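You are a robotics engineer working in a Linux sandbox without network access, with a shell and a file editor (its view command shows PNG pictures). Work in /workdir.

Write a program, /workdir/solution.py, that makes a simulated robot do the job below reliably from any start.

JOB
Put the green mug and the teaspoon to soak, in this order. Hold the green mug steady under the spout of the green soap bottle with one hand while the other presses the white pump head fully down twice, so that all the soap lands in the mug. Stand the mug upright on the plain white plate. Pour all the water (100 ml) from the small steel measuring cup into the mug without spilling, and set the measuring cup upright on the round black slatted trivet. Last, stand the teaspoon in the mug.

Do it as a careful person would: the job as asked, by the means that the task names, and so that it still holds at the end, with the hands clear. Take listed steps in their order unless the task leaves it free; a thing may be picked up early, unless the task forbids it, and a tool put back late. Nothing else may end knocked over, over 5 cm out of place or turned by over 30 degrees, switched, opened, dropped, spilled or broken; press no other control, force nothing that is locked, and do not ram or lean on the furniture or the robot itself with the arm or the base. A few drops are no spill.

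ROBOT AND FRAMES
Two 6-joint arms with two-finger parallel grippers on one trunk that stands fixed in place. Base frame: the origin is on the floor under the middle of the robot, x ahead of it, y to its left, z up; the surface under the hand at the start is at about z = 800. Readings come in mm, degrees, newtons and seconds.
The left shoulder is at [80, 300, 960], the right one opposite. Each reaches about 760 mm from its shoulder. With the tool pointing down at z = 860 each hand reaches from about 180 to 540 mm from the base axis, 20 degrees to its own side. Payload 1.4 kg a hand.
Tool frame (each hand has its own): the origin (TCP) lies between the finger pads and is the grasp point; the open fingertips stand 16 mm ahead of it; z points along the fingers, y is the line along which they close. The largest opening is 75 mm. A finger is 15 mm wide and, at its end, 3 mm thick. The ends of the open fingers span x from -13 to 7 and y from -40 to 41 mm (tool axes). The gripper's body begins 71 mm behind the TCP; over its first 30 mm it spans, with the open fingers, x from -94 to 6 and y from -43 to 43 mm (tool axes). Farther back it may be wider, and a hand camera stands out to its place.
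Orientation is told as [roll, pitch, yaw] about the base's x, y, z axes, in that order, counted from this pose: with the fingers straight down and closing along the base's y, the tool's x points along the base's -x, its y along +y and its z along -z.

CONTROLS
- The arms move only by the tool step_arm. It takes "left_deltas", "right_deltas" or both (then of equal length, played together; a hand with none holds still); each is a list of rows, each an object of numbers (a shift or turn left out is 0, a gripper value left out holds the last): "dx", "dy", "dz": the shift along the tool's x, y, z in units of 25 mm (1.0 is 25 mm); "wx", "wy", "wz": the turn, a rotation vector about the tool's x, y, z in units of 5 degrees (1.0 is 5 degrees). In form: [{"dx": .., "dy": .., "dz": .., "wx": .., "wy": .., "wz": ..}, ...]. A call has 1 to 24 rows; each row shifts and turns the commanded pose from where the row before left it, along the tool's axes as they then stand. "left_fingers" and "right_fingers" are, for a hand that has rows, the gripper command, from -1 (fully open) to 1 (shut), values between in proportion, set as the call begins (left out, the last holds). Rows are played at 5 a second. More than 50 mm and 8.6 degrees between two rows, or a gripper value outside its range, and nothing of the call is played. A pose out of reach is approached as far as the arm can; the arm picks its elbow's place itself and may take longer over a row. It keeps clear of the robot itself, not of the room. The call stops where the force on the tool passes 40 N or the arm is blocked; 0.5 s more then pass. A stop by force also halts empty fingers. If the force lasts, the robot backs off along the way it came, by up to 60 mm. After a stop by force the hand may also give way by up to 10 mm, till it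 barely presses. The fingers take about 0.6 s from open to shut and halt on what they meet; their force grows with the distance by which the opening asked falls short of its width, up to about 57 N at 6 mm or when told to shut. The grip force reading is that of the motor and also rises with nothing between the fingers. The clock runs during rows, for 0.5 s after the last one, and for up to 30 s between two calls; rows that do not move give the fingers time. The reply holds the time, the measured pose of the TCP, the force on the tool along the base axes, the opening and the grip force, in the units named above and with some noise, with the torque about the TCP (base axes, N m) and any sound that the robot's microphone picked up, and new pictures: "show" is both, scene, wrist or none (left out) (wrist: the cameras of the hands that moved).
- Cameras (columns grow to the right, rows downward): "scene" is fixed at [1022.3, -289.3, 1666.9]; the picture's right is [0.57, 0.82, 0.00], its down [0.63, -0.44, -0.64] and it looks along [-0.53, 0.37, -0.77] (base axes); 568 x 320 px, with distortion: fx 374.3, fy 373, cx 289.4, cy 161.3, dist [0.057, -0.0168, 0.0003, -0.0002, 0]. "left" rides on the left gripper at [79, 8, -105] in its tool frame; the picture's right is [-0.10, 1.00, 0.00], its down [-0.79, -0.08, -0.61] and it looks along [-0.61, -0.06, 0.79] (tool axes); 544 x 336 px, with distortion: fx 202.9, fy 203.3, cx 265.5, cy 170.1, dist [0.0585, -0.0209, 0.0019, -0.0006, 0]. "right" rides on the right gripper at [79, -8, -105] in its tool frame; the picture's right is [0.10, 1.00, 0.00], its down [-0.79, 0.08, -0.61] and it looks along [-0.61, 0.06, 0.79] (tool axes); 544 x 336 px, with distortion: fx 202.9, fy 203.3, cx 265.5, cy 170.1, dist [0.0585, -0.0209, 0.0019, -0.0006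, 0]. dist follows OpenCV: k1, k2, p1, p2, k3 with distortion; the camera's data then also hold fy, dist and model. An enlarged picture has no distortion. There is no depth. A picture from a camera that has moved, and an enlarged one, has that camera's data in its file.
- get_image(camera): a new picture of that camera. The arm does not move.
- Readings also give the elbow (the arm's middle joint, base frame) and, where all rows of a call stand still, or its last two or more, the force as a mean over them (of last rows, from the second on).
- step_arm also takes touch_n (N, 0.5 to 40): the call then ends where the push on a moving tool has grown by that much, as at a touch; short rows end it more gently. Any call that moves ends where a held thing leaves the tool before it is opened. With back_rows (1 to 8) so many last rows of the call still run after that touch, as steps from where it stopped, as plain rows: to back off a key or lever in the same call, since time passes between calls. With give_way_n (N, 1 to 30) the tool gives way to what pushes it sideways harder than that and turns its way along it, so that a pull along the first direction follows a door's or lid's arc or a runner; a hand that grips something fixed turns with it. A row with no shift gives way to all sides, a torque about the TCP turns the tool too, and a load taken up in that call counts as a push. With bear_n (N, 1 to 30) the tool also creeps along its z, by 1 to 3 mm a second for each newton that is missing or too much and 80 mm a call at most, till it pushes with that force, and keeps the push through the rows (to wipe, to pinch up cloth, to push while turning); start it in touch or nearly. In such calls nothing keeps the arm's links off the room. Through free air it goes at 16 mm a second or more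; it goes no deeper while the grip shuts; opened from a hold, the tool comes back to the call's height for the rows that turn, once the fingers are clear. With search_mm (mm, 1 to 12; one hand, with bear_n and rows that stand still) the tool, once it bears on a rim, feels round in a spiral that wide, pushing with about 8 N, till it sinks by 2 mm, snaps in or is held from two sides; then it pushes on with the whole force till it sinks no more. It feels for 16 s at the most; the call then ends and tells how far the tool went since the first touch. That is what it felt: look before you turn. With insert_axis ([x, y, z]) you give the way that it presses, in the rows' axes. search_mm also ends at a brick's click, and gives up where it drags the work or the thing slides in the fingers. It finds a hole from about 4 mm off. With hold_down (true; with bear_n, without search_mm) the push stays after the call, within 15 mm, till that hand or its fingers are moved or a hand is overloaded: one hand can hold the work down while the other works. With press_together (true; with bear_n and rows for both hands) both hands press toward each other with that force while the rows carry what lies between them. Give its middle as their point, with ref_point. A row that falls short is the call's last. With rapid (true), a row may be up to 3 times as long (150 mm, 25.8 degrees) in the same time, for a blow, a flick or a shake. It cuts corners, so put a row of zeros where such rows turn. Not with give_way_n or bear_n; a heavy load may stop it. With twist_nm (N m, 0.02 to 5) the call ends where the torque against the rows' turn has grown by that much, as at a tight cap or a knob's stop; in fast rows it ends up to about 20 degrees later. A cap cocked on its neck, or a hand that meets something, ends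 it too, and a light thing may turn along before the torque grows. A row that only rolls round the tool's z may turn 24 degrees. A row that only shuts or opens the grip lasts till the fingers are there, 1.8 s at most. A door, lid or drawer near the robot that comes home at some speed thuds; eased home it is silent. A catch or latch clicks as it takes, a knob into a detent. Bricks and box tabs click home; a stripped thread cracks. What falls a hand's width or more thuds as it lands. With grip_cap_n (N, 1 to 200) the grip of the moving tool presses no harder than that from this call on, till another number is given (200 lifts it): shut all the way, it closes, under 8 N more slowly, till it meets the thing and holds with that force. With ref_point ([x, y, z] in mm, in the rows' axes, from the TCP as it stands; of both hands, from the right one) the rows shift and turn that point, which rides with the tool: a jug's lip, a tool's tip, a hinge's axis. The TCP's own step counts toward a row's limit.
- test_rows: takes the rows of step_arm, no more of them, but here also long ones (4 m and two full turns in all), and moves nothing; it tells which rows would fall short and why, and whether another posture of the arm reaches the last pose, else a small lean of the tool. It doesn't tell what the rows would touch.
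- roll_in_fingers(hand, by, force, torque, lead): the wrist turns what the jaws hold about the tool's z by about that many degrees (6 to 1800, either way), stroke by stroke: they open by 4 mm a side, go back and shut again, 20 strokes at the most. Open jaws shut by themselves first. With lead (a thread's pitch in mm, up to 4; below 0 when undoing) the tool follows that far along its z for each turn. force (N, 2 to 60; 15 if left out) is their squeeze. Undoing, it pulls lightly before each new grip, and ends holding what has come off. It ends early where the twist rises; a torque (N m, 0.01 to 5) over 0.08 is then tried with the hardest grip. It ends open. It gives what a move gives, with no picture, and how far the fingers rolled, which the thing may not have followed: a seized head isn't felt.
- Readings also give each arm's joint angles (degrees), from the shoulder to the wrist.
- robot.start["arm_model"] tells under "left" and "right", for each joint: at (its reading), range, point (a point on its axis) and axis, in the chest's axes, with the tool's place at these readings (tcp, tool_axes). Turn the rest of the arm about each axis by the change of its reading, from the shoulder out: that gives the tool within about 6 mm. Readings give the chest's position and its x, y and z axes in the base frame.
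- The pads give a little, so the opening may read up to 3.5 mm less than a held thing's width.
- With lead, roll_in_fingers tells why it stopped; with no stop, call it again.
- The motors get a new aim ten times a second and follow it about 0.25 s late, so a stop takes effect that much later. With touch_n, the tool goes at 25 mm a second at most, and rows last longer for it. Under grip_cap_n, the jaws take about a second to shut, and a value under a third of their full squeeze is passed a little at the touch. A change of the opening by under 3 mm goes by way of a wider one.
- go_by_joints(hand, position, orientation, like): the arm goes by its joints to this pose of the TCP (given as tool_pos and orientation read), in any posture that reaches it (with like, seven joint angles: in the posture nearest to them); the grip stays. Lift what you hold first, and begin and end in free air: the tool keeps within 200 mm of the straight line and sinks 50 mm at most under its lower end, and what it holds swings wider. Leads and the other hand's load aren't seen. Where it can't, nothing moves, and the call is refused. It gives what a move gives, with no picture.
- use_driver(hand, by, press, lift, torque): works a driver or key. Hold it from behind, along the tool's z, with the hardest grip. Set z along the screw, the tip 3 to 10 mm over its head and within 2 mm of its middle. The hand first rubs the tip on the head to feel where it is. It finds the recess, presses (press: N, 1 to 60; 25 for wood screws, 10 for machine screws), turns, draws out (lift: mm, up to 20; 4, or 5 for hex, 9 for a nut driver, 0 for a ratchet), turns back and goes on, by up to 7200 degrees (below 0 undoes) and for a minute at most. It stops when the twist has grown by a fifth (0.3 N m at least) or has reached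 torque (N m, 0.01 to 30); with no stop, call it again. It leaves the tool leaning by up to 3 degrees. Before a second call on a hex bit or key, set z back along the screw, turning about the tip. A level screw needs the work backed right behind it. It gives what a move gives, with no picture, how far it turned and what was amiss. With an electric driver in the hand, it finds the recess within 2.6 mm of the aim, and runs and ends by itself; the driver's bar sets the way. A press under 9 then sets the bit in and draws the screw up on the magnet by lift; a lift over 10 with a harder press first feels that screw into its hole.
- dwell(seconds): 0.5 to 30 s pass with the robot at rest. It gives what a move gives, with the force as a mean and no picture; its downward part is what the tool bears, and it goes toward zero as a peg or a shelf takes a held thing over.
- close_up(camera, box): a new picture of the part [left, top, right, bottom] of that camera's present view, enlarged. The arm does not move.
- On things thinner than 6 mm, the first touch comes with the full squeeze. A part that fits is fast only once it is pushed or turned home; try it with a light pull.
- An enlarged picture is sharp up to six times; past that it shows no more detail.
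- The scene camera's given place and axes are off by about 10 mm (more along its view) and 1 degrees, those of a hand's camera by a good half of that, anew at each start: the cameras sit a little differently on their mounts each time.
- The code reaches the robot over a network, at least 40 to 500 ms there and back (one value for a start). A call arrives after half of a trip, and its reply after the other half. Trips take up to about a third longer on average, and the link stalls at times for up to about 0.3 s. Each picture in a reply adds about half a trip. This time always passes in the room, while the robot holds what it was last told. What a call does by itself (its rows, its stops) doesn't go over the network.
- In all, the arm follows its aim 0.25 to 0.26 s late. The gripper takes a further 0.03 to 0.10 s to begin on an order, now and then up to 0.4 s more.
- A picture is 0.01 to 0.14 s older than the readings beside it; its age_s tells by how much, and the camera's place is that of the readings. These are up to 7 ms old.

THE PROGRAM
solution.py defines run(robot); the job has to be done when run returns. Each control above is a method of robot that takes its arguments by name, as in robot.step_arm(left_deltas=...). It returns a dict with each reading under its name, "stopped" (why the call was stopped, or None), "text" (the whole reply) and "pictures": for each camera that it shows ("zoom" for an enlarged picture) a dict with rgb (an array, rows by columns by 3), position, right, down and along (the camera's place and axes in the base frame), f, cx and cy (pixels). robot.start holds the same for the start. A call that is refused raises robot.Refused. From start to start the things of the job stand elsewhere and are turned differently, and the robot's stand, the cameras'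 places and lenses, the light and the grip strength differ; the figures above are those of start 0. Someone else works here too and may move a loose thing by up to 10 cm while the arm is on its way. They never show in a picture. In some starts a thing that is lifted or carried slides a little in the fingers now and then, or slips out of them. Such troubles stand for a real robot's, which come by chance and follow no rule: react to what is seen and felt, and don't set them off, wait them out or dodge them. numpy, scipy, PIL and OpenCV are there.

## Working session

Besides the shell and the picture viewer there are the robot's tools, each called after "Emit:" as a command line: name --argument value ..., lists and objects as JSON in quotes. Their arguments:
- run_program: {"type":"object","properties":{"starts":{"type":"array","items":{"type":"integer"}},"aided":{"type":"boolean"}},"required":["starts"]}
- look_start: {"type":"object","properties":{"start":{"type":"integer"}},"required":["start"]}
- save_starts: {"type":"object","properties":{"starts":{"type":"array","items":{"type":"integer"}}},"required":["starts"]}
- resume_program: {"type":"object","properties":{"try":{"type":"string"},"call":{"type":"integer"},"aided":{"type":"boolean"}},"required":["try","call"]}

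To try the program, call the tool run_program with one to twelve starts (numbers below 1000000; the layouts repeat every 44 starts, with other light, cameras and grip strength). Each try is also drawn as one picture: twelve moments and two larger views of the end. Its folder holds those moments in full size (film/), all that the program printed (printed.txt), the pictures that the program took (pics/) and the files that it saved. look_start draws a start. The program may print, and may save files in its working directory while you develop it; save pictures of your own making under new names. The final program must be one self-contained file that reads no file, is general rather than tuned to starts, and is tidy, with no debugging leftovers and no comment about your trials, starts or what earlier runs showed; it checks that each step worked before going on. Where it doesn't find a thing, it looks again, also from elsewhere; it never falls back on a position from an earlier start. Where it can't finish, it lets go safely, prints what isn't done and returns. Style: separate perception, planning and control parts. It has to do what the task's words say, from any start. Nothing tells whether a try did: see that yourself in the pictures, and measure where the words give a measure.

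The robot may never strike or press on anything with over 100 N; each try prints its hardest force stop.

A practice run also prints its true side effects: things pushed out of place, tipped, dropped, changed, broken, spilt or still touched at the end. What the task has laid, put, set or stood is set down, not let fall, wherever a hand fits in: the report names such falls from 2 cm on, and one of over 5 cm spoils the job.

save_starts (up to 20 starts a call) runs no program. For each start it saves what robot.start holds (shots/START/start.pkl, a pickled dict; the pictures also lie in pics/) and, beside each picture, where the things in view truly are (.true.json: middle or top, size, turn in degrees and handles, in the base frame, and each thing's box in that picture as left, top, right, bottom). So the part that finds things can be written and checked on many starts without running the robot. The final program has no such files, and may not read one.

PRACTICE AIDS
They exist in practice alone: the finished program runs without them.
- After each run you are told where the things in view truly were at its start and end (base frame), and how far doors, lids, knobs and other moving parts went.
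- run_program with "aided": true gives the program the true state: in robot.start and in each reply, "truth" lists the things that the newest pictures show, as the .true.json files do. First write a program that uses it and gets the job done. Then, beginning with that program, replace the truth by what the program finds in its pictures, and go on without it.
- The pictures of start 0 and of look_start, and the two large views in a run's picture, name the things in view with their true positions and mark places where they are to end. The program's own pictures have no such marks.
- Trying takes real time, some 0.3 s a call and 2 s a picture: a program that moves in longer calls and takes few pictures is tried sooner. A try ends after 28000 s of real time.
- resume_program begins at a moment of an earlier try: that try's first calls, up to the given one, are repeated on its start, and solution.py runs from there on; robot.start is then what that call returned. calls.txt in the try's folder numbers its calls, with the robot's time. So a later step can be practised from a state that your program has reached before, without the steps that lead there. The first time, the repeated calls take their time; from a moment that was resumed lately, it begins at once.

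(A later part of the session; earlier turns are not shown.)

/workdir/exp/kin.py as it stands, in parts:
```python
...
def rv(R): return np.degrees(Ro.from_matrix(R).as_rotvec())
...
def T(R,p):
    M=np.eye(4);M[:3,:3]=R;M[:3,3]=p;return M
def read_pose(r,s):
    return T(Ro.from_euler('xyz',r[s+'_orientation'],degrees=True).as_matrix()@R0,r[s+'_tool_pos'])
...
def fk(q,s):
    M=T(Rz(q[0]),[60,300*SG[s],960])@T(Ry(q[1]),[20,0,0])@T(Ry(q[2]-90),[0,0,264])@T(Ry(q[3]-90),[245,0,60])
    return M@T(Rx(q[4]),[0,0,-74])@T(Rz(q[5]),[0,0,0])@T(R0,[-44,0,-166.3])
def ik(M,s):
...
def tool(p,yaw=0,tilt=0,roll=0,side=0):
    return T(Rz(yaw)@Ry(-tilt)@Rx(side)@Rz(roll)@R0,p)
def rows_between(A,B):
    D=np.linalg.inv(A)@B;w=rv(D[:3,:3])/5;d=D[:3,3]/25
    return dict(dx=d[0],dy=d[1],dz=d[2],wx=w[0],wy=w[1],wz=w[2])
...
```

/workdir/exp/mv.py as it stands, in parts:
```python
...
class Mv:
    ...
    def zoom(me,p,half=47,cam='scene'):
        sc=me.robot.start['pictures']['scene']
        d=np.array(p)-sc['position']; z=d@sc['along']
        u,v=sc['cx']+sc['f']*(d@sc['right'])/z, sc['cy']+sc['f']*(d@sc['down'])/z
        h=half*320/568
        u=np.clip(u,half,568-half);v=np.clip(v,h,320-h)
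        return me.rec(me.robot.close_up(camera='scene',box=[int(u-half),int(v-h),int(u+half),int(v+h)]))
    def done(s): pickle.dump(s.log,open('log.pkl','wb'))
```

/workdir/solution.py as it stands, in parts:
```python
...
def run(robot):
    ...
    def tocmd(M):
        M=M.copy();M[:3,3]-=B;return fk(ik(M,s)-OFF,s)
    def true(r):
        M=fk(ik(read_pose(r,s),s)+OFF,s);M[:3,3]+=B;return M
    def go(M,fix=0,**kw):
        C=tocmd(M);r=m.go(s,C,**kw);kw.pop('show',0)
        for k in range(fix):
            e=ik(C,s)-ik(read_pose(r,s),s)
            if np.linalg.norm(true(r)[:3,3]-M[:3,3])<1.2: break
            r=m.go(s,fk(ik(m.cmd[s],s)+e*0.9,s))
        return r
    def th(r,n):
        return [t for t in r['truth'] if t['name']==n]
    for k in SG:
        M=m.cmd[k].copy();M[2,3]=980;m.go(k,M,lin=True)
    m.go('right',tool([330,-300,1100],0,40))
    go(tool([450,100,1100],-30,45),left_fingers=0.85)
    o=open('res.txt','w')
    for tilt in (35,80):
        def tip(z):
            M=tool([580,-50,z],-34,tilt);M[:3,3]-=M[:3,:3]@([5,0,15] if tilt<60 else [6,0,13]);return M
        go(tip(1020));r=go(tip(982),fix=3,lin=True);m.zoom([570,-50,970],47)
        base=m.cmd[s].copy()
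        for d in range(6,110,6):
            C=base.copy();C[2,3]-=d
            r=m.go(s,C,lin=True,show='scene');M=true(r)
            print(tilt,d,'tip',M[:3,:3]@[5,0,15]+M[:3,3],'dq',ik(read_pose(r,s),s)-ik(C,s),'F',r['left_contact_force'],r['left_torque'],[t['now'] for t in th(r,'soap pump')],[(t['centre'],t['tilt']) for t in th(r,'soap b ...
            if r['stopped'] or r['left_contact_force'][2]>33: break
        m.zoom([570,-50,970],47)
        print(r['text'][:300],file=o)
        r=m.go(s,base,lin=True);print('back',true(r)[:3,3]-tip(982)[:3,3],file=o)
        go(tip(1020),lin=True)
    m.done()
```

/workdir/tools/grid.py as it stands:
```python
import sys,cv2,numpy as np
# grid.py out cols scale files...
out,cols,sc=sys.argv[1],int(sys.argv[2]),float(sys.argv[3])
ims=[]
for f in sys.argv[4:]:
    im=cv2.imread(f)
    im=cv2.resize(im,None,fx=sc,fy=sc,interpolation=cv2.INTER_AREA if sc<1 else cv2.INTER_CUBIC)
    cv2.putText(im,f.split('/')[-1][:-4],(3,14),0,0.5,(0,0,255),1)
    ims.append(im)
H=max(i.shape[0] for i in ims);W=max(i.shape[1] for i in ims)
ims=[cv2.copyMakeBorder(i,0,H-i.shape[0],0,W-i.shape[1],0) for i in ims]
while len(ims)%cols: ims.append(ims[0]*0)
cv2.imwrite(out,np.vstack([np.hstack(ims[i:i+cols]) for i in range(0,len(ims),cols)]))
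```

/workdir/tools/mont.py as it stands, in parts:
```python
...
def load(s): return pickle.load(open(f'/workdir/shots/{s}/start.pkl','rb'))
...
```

Emit:
run_program --starts '[21]' --aided true

```text
start 21: the program crashed; ended at 8 s after 4 calls; force stops 0; side effects: none; picture: runs/009_start21/film.png
truly, at the start (base frame, mm): mug middle [420.0, 62.0, 847.0], turned 97.0 degrees; soap pump middle [569.0, -50.0, 965.0], slid to -0.0 (shut 0.0, open 13.0); side plate middle [417.0, -276.0, 810.0], turned -165.0 degrees; measuring cup middle [426.0, 239.0, 826.0], turned 103.0 degrees; trivet middle [751.0, 61.0, 809.0], turned 178.0 degrees; teaspoon middle [629.0, 291.0, 807.0], turned 102.0 degrees; kitchen roll middle [370.0, -500.0, 915.0], turned 90.0 degrees; soap bottle middle [580.0, -50.0, 866.0], turned 0.0 degrees; plastic cup middle [773.0, -274.0, 841.0], turned 65.0 degrees; measuring jug middle [780.0, 300.0, 872.0], turned 50.0 degrees; small tray middle [767.0, -224.0, 810.0], turned 90.0 degrees; frying pan middle [736.0, -466.0, 840.0], turned 109.0 degrees
truly, at the end (base frame, mm): mug middle [420.0, 62.0, 847.0], turned 97.0 degrees; soap pump middle [569.0, -50.0, 965.0], slid to -0.0 (shut 0.0, open 13.0); side plate middle [417.0, -276.0, 810.0], turned -165.0 degrees; measuring cup middle [426.0, 239.0, 826.0], turned 103.0 degrees; trivet middle [751.0, 61.0, 809.0], turned 178.0 degrees; teaspoon middle [629.0, 291.0, 807.0], turned 102.0 degrees; kitchen roll middle [370.0, -500.0, 915.0], turned 90.0 degrees; soap bottle middle [580.0, -50.0, 866.0], turned 0.0 degrees; measuring jug middle [780.0, 300.0, 872.0], turned 50.0 degrees
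truly, parts that move: soap pump slides from 0 (shut) to 13 (open) mm: -0 at the start, -0 to -0 on the way, -0 at the end
Traceback (most recent call last):
  File "solution.py", line 27, in run
    go(tip(1020));r=go(tip(982),fix=3,lin=True);m.zoom([570,-50,970],47)
    ~~^^^^^^^^^^^
  File "solution.py", line 11, in go
    C=tocmd(M);r=m.go(s,C,**kw);kw.pop('show',0)
  File "solution.py", line 7, in tocmd
    M=M.copy();M[:3,3]-=B;return fk(ik(M,s)-OFF,s)
                                    ~~~~~~~^~~~
TypeError: unsupported operand type(s) for -: 'NoneType' and 'float'
```

```bash
cd /workdir; R=$(ls -d runs/* | tail -1); cat $R/res.txt; python3 tools/grid.py view/a.png 2 1 $R/pics/*zoom.png
```

```text
[ WARN:0@0.010] global loadsave.cpp:275 findDecoder imread_('runs/009_start21/pics/*zoom.png'): can't open/read file: check file path/integrity
Traceback (most recent call last):
  File "/workdir/tools/grid.py", line 7, in <module>
    im=cv2.resize(im,None,fx=sc,fy=sc,interpolation=cv2.INTER_AREA if sc<1 else cv2.INTER_CUBIC)
cv2.error: OpenCV(4.12.0) /io/opencv/modules/imgproc/src/resize.cpp:4208: error: (-215:Assertion failed) !ssize.empty() in function 'resize'
```

View /workdir/view/a.png

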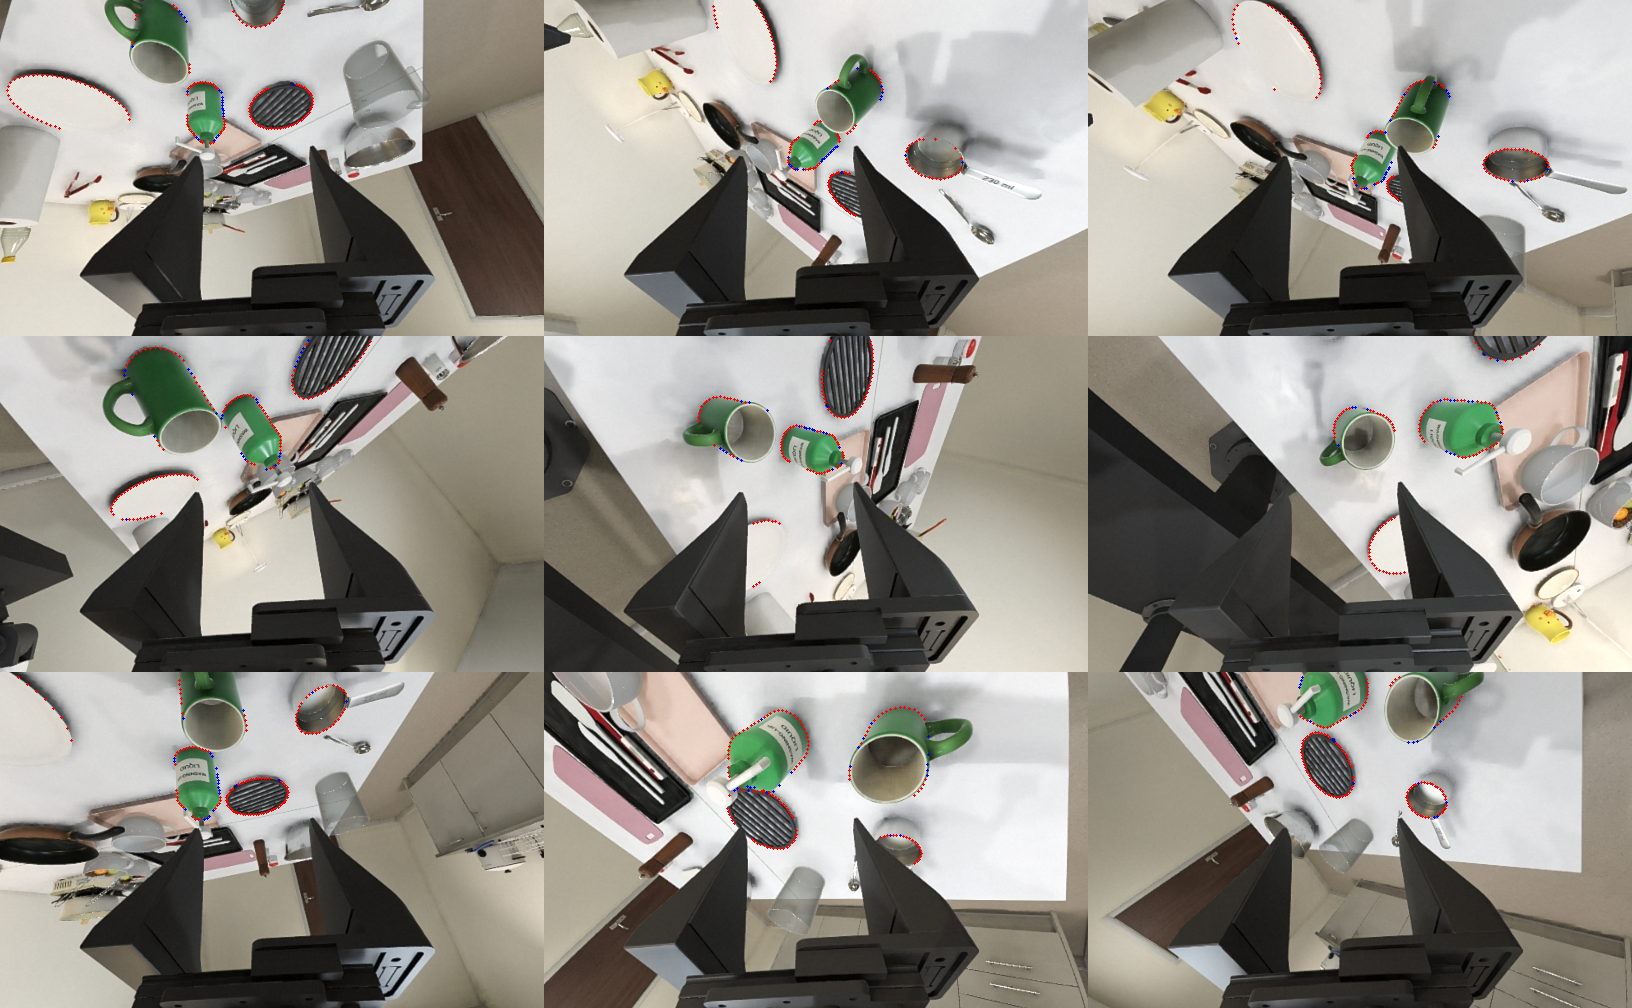

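```bash
cd /workdir; sed -i 's/for tilt in (35,80)/for tilt in (58,85)/' solution.py
```

```text
(no output)
```

Emit:
run_program --starts '[21]' --aided true

```text
start 21: the program ran to its end; ended at 61 s after 47 calls; force stops 0; side effects: none; picture: runs/010_start21/film.png
truly, at the start (base frame, mm): mug middle [420.0, 62.0, 847.0], turned 97.0 degrees; soap pump middle [569.0, -50.0, 965.0], slid to -0.0 (shut 0.0, open 13.0); side plate middle [417.0, -276.0, 810.0], turned -165.0 degrees; measuring cup middle [426.0, 239.0, 826.0], turned 103.0 degrees; trivet middle [751.0, 61.0, 809.0], turned 178.0 degrees; teaspoon middle [629.0, 291.0, 807.0], turned 102.0 degrees; kitchen roll middle [370.0, -500.0, 915.0], turned 90.0 degrees; soap bottle middle [580.0, -50.0, 866.0], turned 0.0 degrees; plastic cup middle [773.0, -274.0, 841.0], turned 65.0 degrees; measuring jug middle [780.0, 300.0, 872.0], turned 50.0 degrees; small tray middle [767.0, -224.0, 810.0], turned 90.0 degrees; frying pan middle [736.0, -466.0, 840.0], turned 109.0 degrees
truly, at the end (base frame, mm): mug middle [420.0, 62.0, 847.0], turned 97.0 degrees; soap pump middle [575.0, -53.0, 965.0], slid to -0.0 (shut 0.0, open 13.0); side plate middle [417.0, -276.0, 810.0], turned -165.0 degrees; measuring cup middle [426.0, 239.0, 826.0], turned 103.0 degrees; trivet middle [751.0, 61.0, 809.0], turned 178.0 degrees; teaspoon middle [629.0, 291.0, 807.0], turned 102.0 degrees; kitchen roll middle [370.0, -500.0, 915.0], turned 90.0 degrees; soap bottle middle [586.0, -53.0, 866.0], turned 1.0 degrees
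truly, parts that move: soap pump slides from 0 (shut) to 13 (open) mm: -0 at the start, -0 to 6.2 on the way, -0 at the end
```

```bash
cd /workdir; R=$(ls -d runs/* | tail -1); cat $R/res.txt; python3 tools/grid.py view/a.png 2 0.8 $R/pics/*zoom.png
```

```text
58 6 tip [580.4 -49.6 979.9] dq [ 0.3 -0.6 -0.2  0.1 -0.4 -0.4] F [-2.7, 2.1, 0.7] [0.02, 0.0, 0.05] [0.2] [([580.0, -50.0, 866.0], 0)] None
58 12 tip [582.5 -51.4 979.1] dq [ 0.2 -0.8 -0.3 -0.8 -0.4 -0.4] F [3.0, -2.6, 3.5] [0.03, 0.03, 0.0] [0.9] [([580.0, -50.0, 866.0], 0)] None
58 18 tip [584.4 -52.6 978.4] dq [ 0.2 -1.  -0.5 -1.3 -0.4 -0.4] F [5.9, -4.1, 3.8] [0.1, 0.07, 0.0] [1.6] [([580.0, -50.0, 866.0], 0)] None
58 24 tip [586.1 -54.  977.8] dq [ 0.2 -1.  -1.  -1.5 -0.4 -0.4] F [2.8, -1.8, 2.6] [0.09, 0.05, -0.03] [1.7] [([580.0, -50.0, 866.0], 0)] None
58 30 tip [588.3 -55.6 977.1] dq [ 0.2 -1.2 -1.  -2.5 -0.3 -0.4] F [3.2, -1.7, 4.5] [0.03, 0.02, 0.01] [2.5] [([580.0, -50.0, 866.0], 0)] None
58 36 tip [589.6 -56.  975.2] dq [ 0.2 -1.4 -1.1 -2.7 -0.3 -0.4] F [2.5, -1.7, 4.3] [0.0, -0.02, -0.04] [3.4] [([580.0, -50.0, 866.0], 0)] None
58 42 tip [590.5 -56.9 974.5] dq [ 0.2 -1.7 -1.2 -3.  -0.3 -0.4] F [3.3, -1.4, 5.8] [0.05, -0.05, -0.02] [4.1] [([580.0, -50.0, 866.0], 1)] None
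58 48 tip [592.2 -58.  973.9] dq [ 0.2 -2.  -1.3 -3.6 -0.2 -0.4] F [3.7, -1.2, 5.5] [-0.02, 0.01, -0.04] [4.8] [([581.0, -51.0, 867.0], 1)] None
58 54 tip [593.9 -58.8 974.2] dq [ 0.2 -2.2 -1.6 -3.8 -0.3 -0.4] F [1.4, -0.8, 5.5] [0.0, -0.01, 0.0] [4.8] [([582.0, -51.0, 867.0], 2)] None
58 60 tip [595.  -60.2 973.8] dq [ 0.2 -2.6 -1.5 -4.5 -0.3 -0.4] F [-2.8, 3.4, 6.7] [-0.02, 0.0, -0.01] [5.2] [([582.0, -52.0, 867.0], 2)] None
58 66 tip [596.1 -60.5 973.4] dq [ 0.2 -2.9 -1.6 -4.8 -0.4 -0.4] F [2.0, -1.0, 6.7] [0.04, 0.0, -0.01] [5.6] [([583.0, -52.0, 868.0], 3)] None
58 72 tip [597.4 -61.2 973.4] dq [ 0.2 -3.3 -1.6 -5.2 -0.2 -0.3] F [0.3, 0.0, 7.6] [0.03, 0.02, 0.0] [5.8] [([583.0, -52.0, 868.0], 3)] None
58 78 tip [599.2 -62.  972.7] dq [ 0.2 -3.6 -1.6 -5.8 -0.3 -0.4] F [0.0, 0.7, 8.9] [0.0, 0.01, -0.01] [6.2] [([584.0, -53.0, 868.0], 4)] None
58 84 tip [605.3 -65.2 980.6] dq [ 0.3 -3.7 -2.  -8.  -0.3 -0.1] F [0.4, -0.1, 0.7] [-0.08, -0.12, 0.04] [-0.0] [([583.0, -51.0, 866.0], 0)] stopped in row 1 (left hand): the arm was blocked (hand on something outside); the commanded pose is now the measured one
clock: 30.4
left_tool_pos: [610.6, -54.2, 972.8]
left_orientation: [4.0, -66.6, -37.6]
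left_contact_force: [0.4, -0.1, 0.7]
left_torque: [-0.08, -0.12, 0.04]
left_gripper_width: 5.4
left_grip_force: 0.1
left_joint angles: [32.8, 43.8, 0.0, 69.5, 0.1, 89.6, -1.9]
left_elbow: [229.8, 190.0, 1151.0]
ri
back [ 7.6 -3.9 61.1]
85 6 tip [582.3 -51.8 979.7] dq [ 0.3 -2.7 -3.9 -6.7 -0.6 -0.4] F [-0.8, 1.3, 2.4] [0.05, 0.05, -0.05] [0.2] [([583.0, -51.0, 866.0], 0)] None
85 12 tip [584.  -52.7 979.1] dq [ 0.3 -2.8 -4.1 -7.3 -0.6 -0.4] F [-0.2, -0.1, 2.2] [0.05, 0.02, -0.03] [0.6] [([583.0, -51.0, 866.0], 0)] None
85 18 tip [585.6 -54.1 977.8] dq [ 0.3 -2.9 -4.5 -7.6 -0.8 -0.4] F [-5.5, 3.7, 4.0] [0.05, 0.04, -0.03] [1.5] [([583.0, -51.0, 866.0], 0)] None
85 24 tip [587.6 -54.4 977.1] dq [ 0.3 -3.  -4.8 -8.  -0.7 -0.4] F [-5.9, 4.2, 3.5] [0.02, -0.01, 0.02] [2.3] [([583.0, -51.0, 866.0], 0)] None
85 30 tip [589.4 -55.6 976.8] dq [ 0.3 -3.  -5.1 -8.7 -0.7 -0.4] F [-7.1, 4.8, 2.9] [0.07, 0.08, -0.05] [2.9] [([584.0, -51.0, 867.0], 1)] None
85 36 tip [590.3 -56.7 976.3] dq [ 0.3 -3.2 -5.1 -9.3 -0.7 -0.4] F [-4.2, 2.2, 4.1] [0.03, 0.01, -0.06] [3.2] [([584.0, -51.0, 867.0], 1)] None
85 42 tip [592.  -57.5 976.2] dq [ 0.3 -3.5 -5.5 -9.5 -0.7 -0.4] F [-5.2, 2.5, 4.1] [0.03, 0.0, -0.03] [3.5] [([584.0, -51.0, 867.0], 1)] None
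85 48 tip [593.9 -59.1 976. ] dq [ 0.2 -3.5 -6.  -9.7 -0.6 -0.4] F [-6.3, 4.0, 5.3] [0.05, 0.07, -0.01] [4.2] [([585.0, -52.0, 867.0], 1)] None
85 54 tip [596.6 -60.7 976.4] dq [  0.3  -3.4  -6.7 -10.2  -0.6  -0.4] F [-4.0, 3.2, 6.0] [0.08, 0.09, -0.01] [4.5] [([586.0, -53.0, 868.0], 3)] None
85 60 tip [598.1 -61.5 977. ] dq [  0.3  -3.7  -6.9 -10.6  -0.6  -0.4] F [-5.1, 3.5, 6.7] [0.02, 0.06, -0.01] [4.9] [([586.0, -53.0, 868.0], 3)] None
85 66 tip [600.6 -63.  977.5] dq [  0.3  -3.6  -7.5 -11.2  -0.6  -0.4] F [-5.5, 2.4, 6.8] [0.06, 0.06, 0.02] [5.4] [([587.0, -54.0, 869.0], 4)] None
85 72 tip [602.9 -64.7 978. ] dq [  0.3  -3.7  -8.1 -11.5  -0.6  -0.4] F [-6.5, 3.2, 7.8] [0.03, 0.03, -0.01] [5.8] [([588.0, -54.0, 869.0], 5)] None
85 78 tip [605.4 -66.7 988.1] dq [  0.3  -3.8  -8.7 -13.6  -0.6  -0.2] F [0.7, -1.1, -0.3] [-0.11, -0.09, 0.01] [-0.0] [([586.0, -53.0, 866.0], 0)] stopped in row 1 (left hand): the arm was blocked (hand on something outside); the commanded pose is now the measured one
clock: 56.9
left_tool_pos: [617.2, -59.7, 970.1]
left_orientation: [161.5, -86.7, 165.0]
left_contact_force: [0.7, -1.1, -0.3]
left_torque: [-0.11, -0.09, 0.01]
left_gripper_width: 5.4
left_grip_force: 0.1
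left_joint angles: [32.7, 46.5, 0.0, 91.2, -50.8, 89.2, -1.0]
left_elbow: [238.1, 186.0, 1141.
back [-2.4  1.2 63.4]
```

```bash
cd /workdir; cat >> exp/kin.py <<'E'
def jac(q,s,pt=np.zeros(3)):
    M=fk(q,s);J=np.zeros((6,6))
    for j in range(6):
        N=fk(q+np.eye(6)[j]*.01,s)
        J[:3,j]=((N[:3,:3]@pt+N[:3,3])-(M[:3,:3]@pt+M[:3,3]))/1000/np.radians(.01)
        J[3:,j]=rv(N[:3,:3]@M[:3,:3].T)/.01
    return J
E
python3 - <<'E'
import sys;sys.path.insert(0,'/workdir/exp')
from kin import *
import pickle
np.set_printoptions(precision=2,suppress=True,linewidth=200)
for run,sl in (('007_start21',slice(4,None)),('007_start3',slice(4,None)),('010_start21',slice(5,24))):
    L=pickle.load(open(f'/workdir/runs/{run}/log.pkl','rb'));A=[];D=[]
    for r in L[sl]:
        if r.get('side')!='left' or r['stopped']: continue
        q=ik(read_pose(r,'left'),'left');tau=jac(q,'left').T@np.r_[r['left_contact_force'],r['left_torque']];dq=np.radians(q-ik(r['cmd'],'left'))
        A.append(tau);D.append(dq)
        if run[:3]=='010': print(np.degrees(dq),tau)
    A=np.array(A);D=np.array(D)
    print(run,'K',(A*D).sum(0)/(D*D).sum(0),'corr',[np.corrcoef(A[:,j],D[:,j])[0,1].round(2) for j in range(6)])
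E
python3 - <<'E'
s=open('/workdir/solution.py').read()
a=s.index("        base=m.cmd[s].copy()");b=s.index("        go(tip(1020),lin=True)")
s=s[:a]+'''        down=(m.cmd[s][:3,:3].T@[0,0,-1]).tolist();q0=ik(m.cmd[s],s)
        for f in (6,12,20):
            r=robot.step_arm(left_deltas=[{}]*(8 if f<20 else 20),bear_n=f,insert_axis=down,hold_down=True,show='scene');M=true(r)
            print(tilt,f,r['clock'],'tip',M[:3,:3]@[5,0,15]+M[:3,3],'dq',ik(read_pose(r,s),s)-q0,'F',r['left_contact_force'],r['left_torque'],[t['now'] for t in th(r,'soap pump')],[(t['centre'],t['tilt']) for t in th(r,'soap bottle')],r['stopped'],[l for l in r['text'].split('\\n') if not l.startswith(('left_','right_','chest','clock'))],file=o,flush=True)
            if r['stopped']: break
        m.zoom([570,-50,970],47)
        r=robot.step_arm(left_deltas=[dict(zip(('dx','dy','dz'),-np.array(down)))]*3);M=true(r);print('back',M[:3,:3]@[5,0,15]+M[:3,3],file=o)
        m.cmd[s]=read_pose(r,s)
'''+s[b:]
s=s.replace("for tilt in (58,85)","for tilt in (58,)")
open('/workdir/solution.py','w').write(s)
E
```

```text
007_start21 K [ 33.45 -24.36 136.71 -19.79  -0.71   8.25] corr [np.float64(0.26), np.float64(-0.31), np.float64(0.79), np.float64(-0.23), np.float64(-0.06), np.float64(0.32)]
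007_start3 K [ 44.73 -25.57  86.48 -65.27  -2.19   4.1 ] corr [np.float64(0.49), np.float64(-0.3), np.float64(0.62), np.float64(-0.43), np.float64(-0.05), np.float64(0.14)]
[ 0.15 -0.52 -0.26  0.69 -0.35 -0.33] [ 0.63 -0.88 -0.85 -0.49  0.15 -0.11]
[ 0.2  -0.34 -0.26  0.2  -0.14 -0.23] [-0.44 -2.01 -2.3  -1.41 -0.11  0.01]
[ 0.22 -0.55  0.19 -0.08 -0.4  -0.42] [ 0.19  0.72  2.16  1.82  0.09 -0.07]
[ 0.28 -0.63 -0.25  0.13 -0.37 -0.44] [ 0.24 -0.47  0.3   0.5   0.1   0.01]
[ 0.24 -0.81 -0.28 -0.75 -0.36 -0.41] [-0.35 -2.02 -2.12 -1.24 -0.09  0.01]
[ 0.24 -0.96 -0.53 -1.26 -0.38 -0.42] [-0.16 -2.09 -2.76 -1.78 -0.02 -0.04]
[ 0.22 -1.05 -0.96 -1.55 -0.37 -0.42] [-0.03 -1.45 -1.61 -0.93  0.   -0.06]
[ 0.17 -1.23 -0.97 -2.45 -0.26 -0.39] [ 0.2  -2.68 -2.55 -1.37  0.07 -0.03]
[ 0.22 -1.41 -1.1  -2.74 -0.32 -0.38] [-0.09 -2.63 -2.42 -1.29 -0.04 -0.04]
[ 0.2  -1.73 -1.19 -3.04 -0.31 -0.37] [ 0.37 -3.56 -3.17 -1.65  0.12 -0.11]
[ 0.17 -1.97 -1.26 -3.64 -0.21 -0.35] [ 0.6  -3.37 -3.09 -1.62  0.12 -0.06]
[ 0.2  -2.21 -1.61 -3.84 -0.25 -0.37] [ 0.06 -3.41 -2.71 -1.29  0.02 -0.02]
[ 0.17 -2.55 -1.54 -4.48 -0.33 -0.39] [ 0.85 -4.22 -2.19 -0.64  0.21 -0.05]
[ 0.2  -2.93 -1.56 -4.78 -0.38 -0.4 ] [ 0.15 -4.14 -3.35 -1.6   0.05 -0.06]
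[ 0.16 -3.3  -1.62 -5.16 -0.17 -0.33] [ 0.1  -4.72 -3.39 -1.48  0.04 -0.03]
[ 0.23 -3.56 -1.59 -5.83 -0.34 -0.38] [ 0.37 -5.58 -3.89 -1.68  0.09 -0.04]
010_start21 K [ 38.29  91.23 125.9   19.65  -9.38   6.5 ] corr [np.float64(-0.51), np.float64(0.91), np.float64(0.77), np.float64(0.52), np.float64(-0.22), np.float64(0.1)]
```

Emit:
run_program --starts '[21]' --aided true

```text
start 21: the program ran to its end; ended at 29 s after 16 calls; force stops 0; side effects: none; picture: runs/011_start21/film.png
truly, at the start (base frame, mm): mug middle [420.0, 62.0, 847.0], turned 97.0 degrees; soap pump middle [569.0, -50.0, 965.0], slid to -0.0 (shut 0.0, open 13.0); side plate middle [417.0, -276.0, 810.0], turned -165.0 degrees; measuring cup middle [426.0, 239.0, 826.0], turned 103.0 degrees; trivet middle [751.0, 61.0, 809.0], turned 178.0 degrees; teaspoon middle [629.0, 291.0, 807.0], turned 102.0 degrees; kitchen roll middle [370.0, -500.0, 915.0], turned 90.0 degrees; soap bottle middle [580.0, -50.0, 866.0], turned 0.0 degrees; plastic cup middle [773.0, -274.0, 841.0], turned 65.0 degrees; measuring jug middle [780.0, 300.0, 872.0], turned 50.0 degrees; small tray middle [767.0, -224.0, 810.0], turned 90.0 degrees; frying pan middle [736.0, -466.0, 840.0], turned 109.0 degrees
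truly, at the end (base frame, mm): mug middle [420.0, 62.0, 847.0], turned 97.0 degrees; soap pump middle [569.0, -50.0, 965.0], slid to -0.0 (shut 0.0, open 13.0); side plate middle [417.0, -276.0, 810.0], turned -165.0 degrees; measuring cup middle [426.0, 239.0, 826.0], turned 103.0 degrees; trivet middle [751.0, 61.0, 809.0], turned 178.0 degrees; teaspoon middle [629.0, 291.0, 807.0], turned 102.0 degrees; soap bottle middle [580.0, -49.0, 866.0], turned 2.0 degrees; kitchen roll middle [370.0, -500.0, 915.0], turned 90.0 degrees; small tray middle [767.0, -224.0, 810.0], turned 90.0 degrees; plastic cup middle [773.0, -274.0, 841.0], turned 65.0 degrees; measuring jug middle [780.0, 300.0, 872.0], turned 50.0 degrees
truly, parts that move: soap pump slides from 0 (shut) to 13 (open) mm: -0 at the start, -0 to 5.3 on the way, -0 at the end
```

```bash
cd /workdir; R=$(ls -d runs/* | tail -1); cat $R/res.txt; python3 tools/grid.py view/a.png 2 0.8 $R/pics/*zoom.png
```

```text
58 6 17.0 tip [588.6 -55.2 977.3] dq [ 0.1 -0.8  4.3 -7.6  0.  -0.3] F [3.2, -2.5, 3.5] [0.06, 0.02, 0.0] [2.2] [([580.0, -50.0, 866.0], 0)] None ["left joints allow a turn about the tool's z of: [110.0, -120.0]"]
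58 12 19.6 tip [596.2 -60.6 973.9] dq [  0.   -1.2   9.4 -16.9   0.1  -0.3] F [2.3, -0.2, 5.7] [0.01, -0.03, -0.03] [5.3] [([583.0, -52.0, 868.0], 3)] None ["left joints allow a turn about the tool's z of: [110.0, -120.0]"]
58 20 25.1 tip [624.1 -78.5 979.5] dq [  0.    2.5  15.5 -41.6   0.2   0.3] F [-0.2, 0.5, -0.2] [-0.14, -0.1, 0.04] [-0.0] [([580.0, -49.0, 866.0], 0)] stopped in row 20 (left hand): the arm was blocked (hand on something outside); the commanded pose is now the measured one ["left joints allow a turn about the tool's z of: [110.0, -120.0]", 'stops so far: 1', 'stopped in row 20 (left hand): the arm was blocked (hand on something outside); the commanded pose is now the measured one']
back [ 600.2  -62.8 1029.8]
```

```bash
cd /workdir; python3 - <<'E'
s=open('/workdir/solution.py').read()
a=s.index("    for tilt in (58,)")
s=s[:a]+'''    K=np.array([80,80,80,10,10,10.]);tilt=58;pt=np.array([5,0,15.])
    def tip(z):
        M=tool([580,-50,z],-34,tilt);M[:3,3]-=M[:3,:3]@pt;return M
    def rep(tag,r):
        M=true(r)
        print(tag,r['clock'],'tip',M[:3,:3]@pt+M[:3,3],'dq',ik(M,s)-ik(tip(976),s),'F',r['left_contact_force'],[t['now'] for t in th(r,'soap pump')],[(t['centre'],t['tilt']) for t in th(r,'soap bottle')],(r['stopped'] or '')[:60],file=o,flush=True)
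    def cmdfor(F):
        q=ik(tocmd(tip(976-np.clip((F-3)/0.6,0,13))),s)
        return fk(q+np.degrees(jac(q,s,pt)[:3].T@[0,0,-F]/K),s)
    def play(Fs,**kw):
        P=[m.cmd[s]]+[cmdfor(F) for F in Fs]
        r=robot.step_arm(left_deltas=[rows_between(a,b) for a,b in zip(P,P[1:])],show='scene',**kw)
        m.cmd[s]=read_pose(r,s) if r['stopped'] else P[-1]
        return r
    print('lag at 13N',cmdfor(13)[:3,3]-tocmd(tip(963))[:3,3],file=o)
    def reset():
        go(tip(1000),lin=True);go(tip(979),fix=3,lin=True)
    go(tip(1020))
    reset()
    for F in range(1,15):
        r=play([F]);rep(('step',F),r)
        if r['stopped']: break
    if not r['stopped']: play([10,7,4,1])
    for tag,Fs,kw in [('slow',list(np.linspace(0,13,14))+[13]*4,{}),('fast',[2,5,8,11,13,13,13,13],{}),('touch',list(np.linspace(0,13,14))+[13]*4,dict(touch_n=30)),('give',list(np.linspace(0,13,14))+[13]*4,dict(give_way_n=30)),
        ('bear',list(np.linspace(0,13,14))+[13]*4,dict(bear_n=8,insert_axis=(m.cmd[s][:3,:3].T@[0,0,-1]).tolist(),hold_down=True))]:
        reset();r=play(Fs,**kw);rep(tag,r)
        if not r['stopped']: r=play([10,7,4,1]);rep('  back',r);m.cmd[s]=read_pose(r,s)
    go(tip(1020),lin=True)
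    m.done()
'''
open('/workdir/solution.py','w').write(s)
E
```

```text
(no output)
```

Emit:
run_program --starts '[21]' --aided true

```text
start 21: the program ran to its end; ended at 79 s after 47 calls; force stops 0; side effects: spilled 16 ml or g; something was spilt; picture: runs/012_start21/film.png
truly, at the start (base frame, mm): mug middle [420.0, 62.0, 847.0], turned 97.0 degrees; soap pump middle [569.0, -50.0, 965.0], slid to -0.0 (shut 0.0, open 13.0); side plate middle [417.0, -276.0, 810.0], turned -165.0 degrees; measuring cup middle [426.0, 239.0, 826.0], turned 103.0 degrees; trivet middle [751.0, 61.0, 809.0], turned 178.0 degrees; teaspoon middle [629.0, 291.0, 807.0], turned 102.0 degrees; kitchen roll middle [370.0, -500.0, 915.0], turned 90.0 degrees; soap bottle middle [580.0, -50.0, 866.0], turned 0.0 degrees; plastic cup middle [773.0, -274.0, 841.0], turned 65.0 degrees; measuring jug middle [780.0, 300.0, 872.0], turned 50.0 degrees; small tray middle [767.0, -224.0, 810.0], turned 90.0 degrees; frying pan middle [736.0, -466.0, 840.0], turned 109.0 degrees
truly, at the end (base frame, mm): mug middle [420.0, 62.0, 847.0], turned 97.0 degrees; soap pump middle [578.0, -58.0, 965.0], slid to -0.0 (shut 0.0, open 13.0); side plate middle [417.0, -276.0, 810.0], turned -165.0 degrees; measuring cup middle [426.0, 239.0, 826.0], turned 103.0 degrees; trivet middle [751.0, 61.0, 809.0], turned 178.0 degrees; teaspoon middle [629.0, 291.0, 807.0], turned 102.0 degrees; soap bottle middle [589.0, -57.0, 866.0], turned 3.0 degrees; kitchen roll middle [370.0, -500.0, 915.0], turned 90.0 degrees; small tray middle [767.0, -224.0, 810.0], turned 90.0 degrees; plastic cup middle [773.0, -274.0, 841.0], turned 65.0 degrees; measuring jug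 middle [780.0, 300.0, 872.0], turned 50.0 degrees; probe thermometer middle [930.0, -240.0, 813.0], turned 86.0 degrees
truly, parts that move: soap pump slides from 0 (shut) to 13 (open) mm: -0 at the start, -0 to 7.6 on the way, -0 at the end
```

```bash
cd /workdir; R=$(ls -d runs/* | tail -1); cat $R/res.txt
```

```text
lag at 13N [ -58.3   37.5 -111.9]
('step', 1) 15.9 tip [581.8 -49.3 979. ] dq [ 0.2 -0.1 -0.1 -0.3 -0.2 -0.1] F [7.0, -4.5, 3.5] [1.1] [([580.0, -50.0, 866.0], 0)] 
('step', 2) 17.1 tip [582.  -49.7 977.1] dq [ 0.1 -0.   0.1 -0.6 -0.1 -0.2] F [-5.9, 3.1, 1.0] [2.3] [([580.0, -50.0, 866.0], 0)] 
('step', 3) 18.3 tip [581.3 -49.6 976.1] dq [ 0.1 -0.   0.2 -0.5 -0.  -0.2] F [-4.6, 2.9, 1.7] [2.9] [([580.0, -50.0, 866.0], 0)] 
('step', 4) 19.5 tip [580.2 -49.2 975.1] dq [ 0.1 -0.1  0.5 -0.4 -0.  -0.2] F [5.6, -3.6, 6.2] [3.9] [([580.0, -50.0, 866.0], 0)] 
('step', 5) 20.7 tip [580.4 -49.9 972.8] dq [ 0.  -0.   0.9 -1.1 -0.  -0.3] F [-6.7, 4.5, 3.1] [5.4] [([580.0, -50.0, 866.0], 0)] 
('step', 6) 22.1 tip [580.7 -49.2 972.4] dq [ 0.1  0.   0.8 -1.  -0.1 -0.1] F [2.8, -2.4, 7.3] [5.8] [([580.0, -50.0, 866.0], 0)] 
('step', 7) 23.4 tip [580.9 -50.2 969.9] dq [-0.  -0.   1.8 -2.3  0.1 -0.2] F [-4.8, 3.7, 4.8] [7.6] [([580.0, -50.0, 866.0], 0)] 
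('step', 8) 25.1 tip [586.4 -53.1 979.3] dq [ 0.1 -0.   1.2 -3.7 -0.1 -0.1] F [0.4, 0.4, 0.6] [0.8] [([580.0, -50.0, 866.0], 0)] stopped in row 1 (left hand): the arm was blocked (hand on s
slow 33.4 tip [585.  -53.3 978.7] dq [-0.  -1.   3.9 -6.4  0.1  0.1] F [-0.2, 0.1, 1.8] [0.9] [([581.0, -51.0, 866.0], 0)] stopped in row 18 (left hand): the arm was blocked (hand on 
fast 41.1 tip [583.6 -52.  978. ] dq [-0.  -1.3  4.3 -6.2  0.1 -0.2] F [-2.0, 1.8, 2.8] [1.5] [([582.0, -51.0, 866.0], 0)] stopped in row 8 (left hand): the arm was blocked (hand on s
touch 55.0 tip [584.6 -52.5 979.2] dq [-0.  -1.2  3.9 -6.2  0.2  0.1] F [-0.3, 0.0, 1.7] [0.2] [([583.0, -52.0, 866.0], 0)] stopped in row 18 (left hand): the arm was blocked (hand on 
give 65.0 tip [505.4  -1.1 838.1] dq [-0.1  4.8  8.7 12.2 -0.1  0.3] F [-2.6, 1.3, 1.5] [-0.0] [([586.0, -54.0, 866.0], 0)] 
  back 66.8 tip [563.3 -38.8 935.1] dq [-0.1  1.7  1.1  4.8  0.2  0.2] F [-2.4, 1.4, -2.1] [-0.0] [([586.0, -55.0, 866.0], 0)] 
bear 77.5 tip [593.1 -58.  977.7] dq [  0.   -0.    4.3 -10.2   0.1  -0.3] F [-1.6, 1.2, 1.0] [1.8] [([589.0, -57.0, 866.0], 0)] stopped in row 18 (left hand): the arm was blocked (hand on 
```

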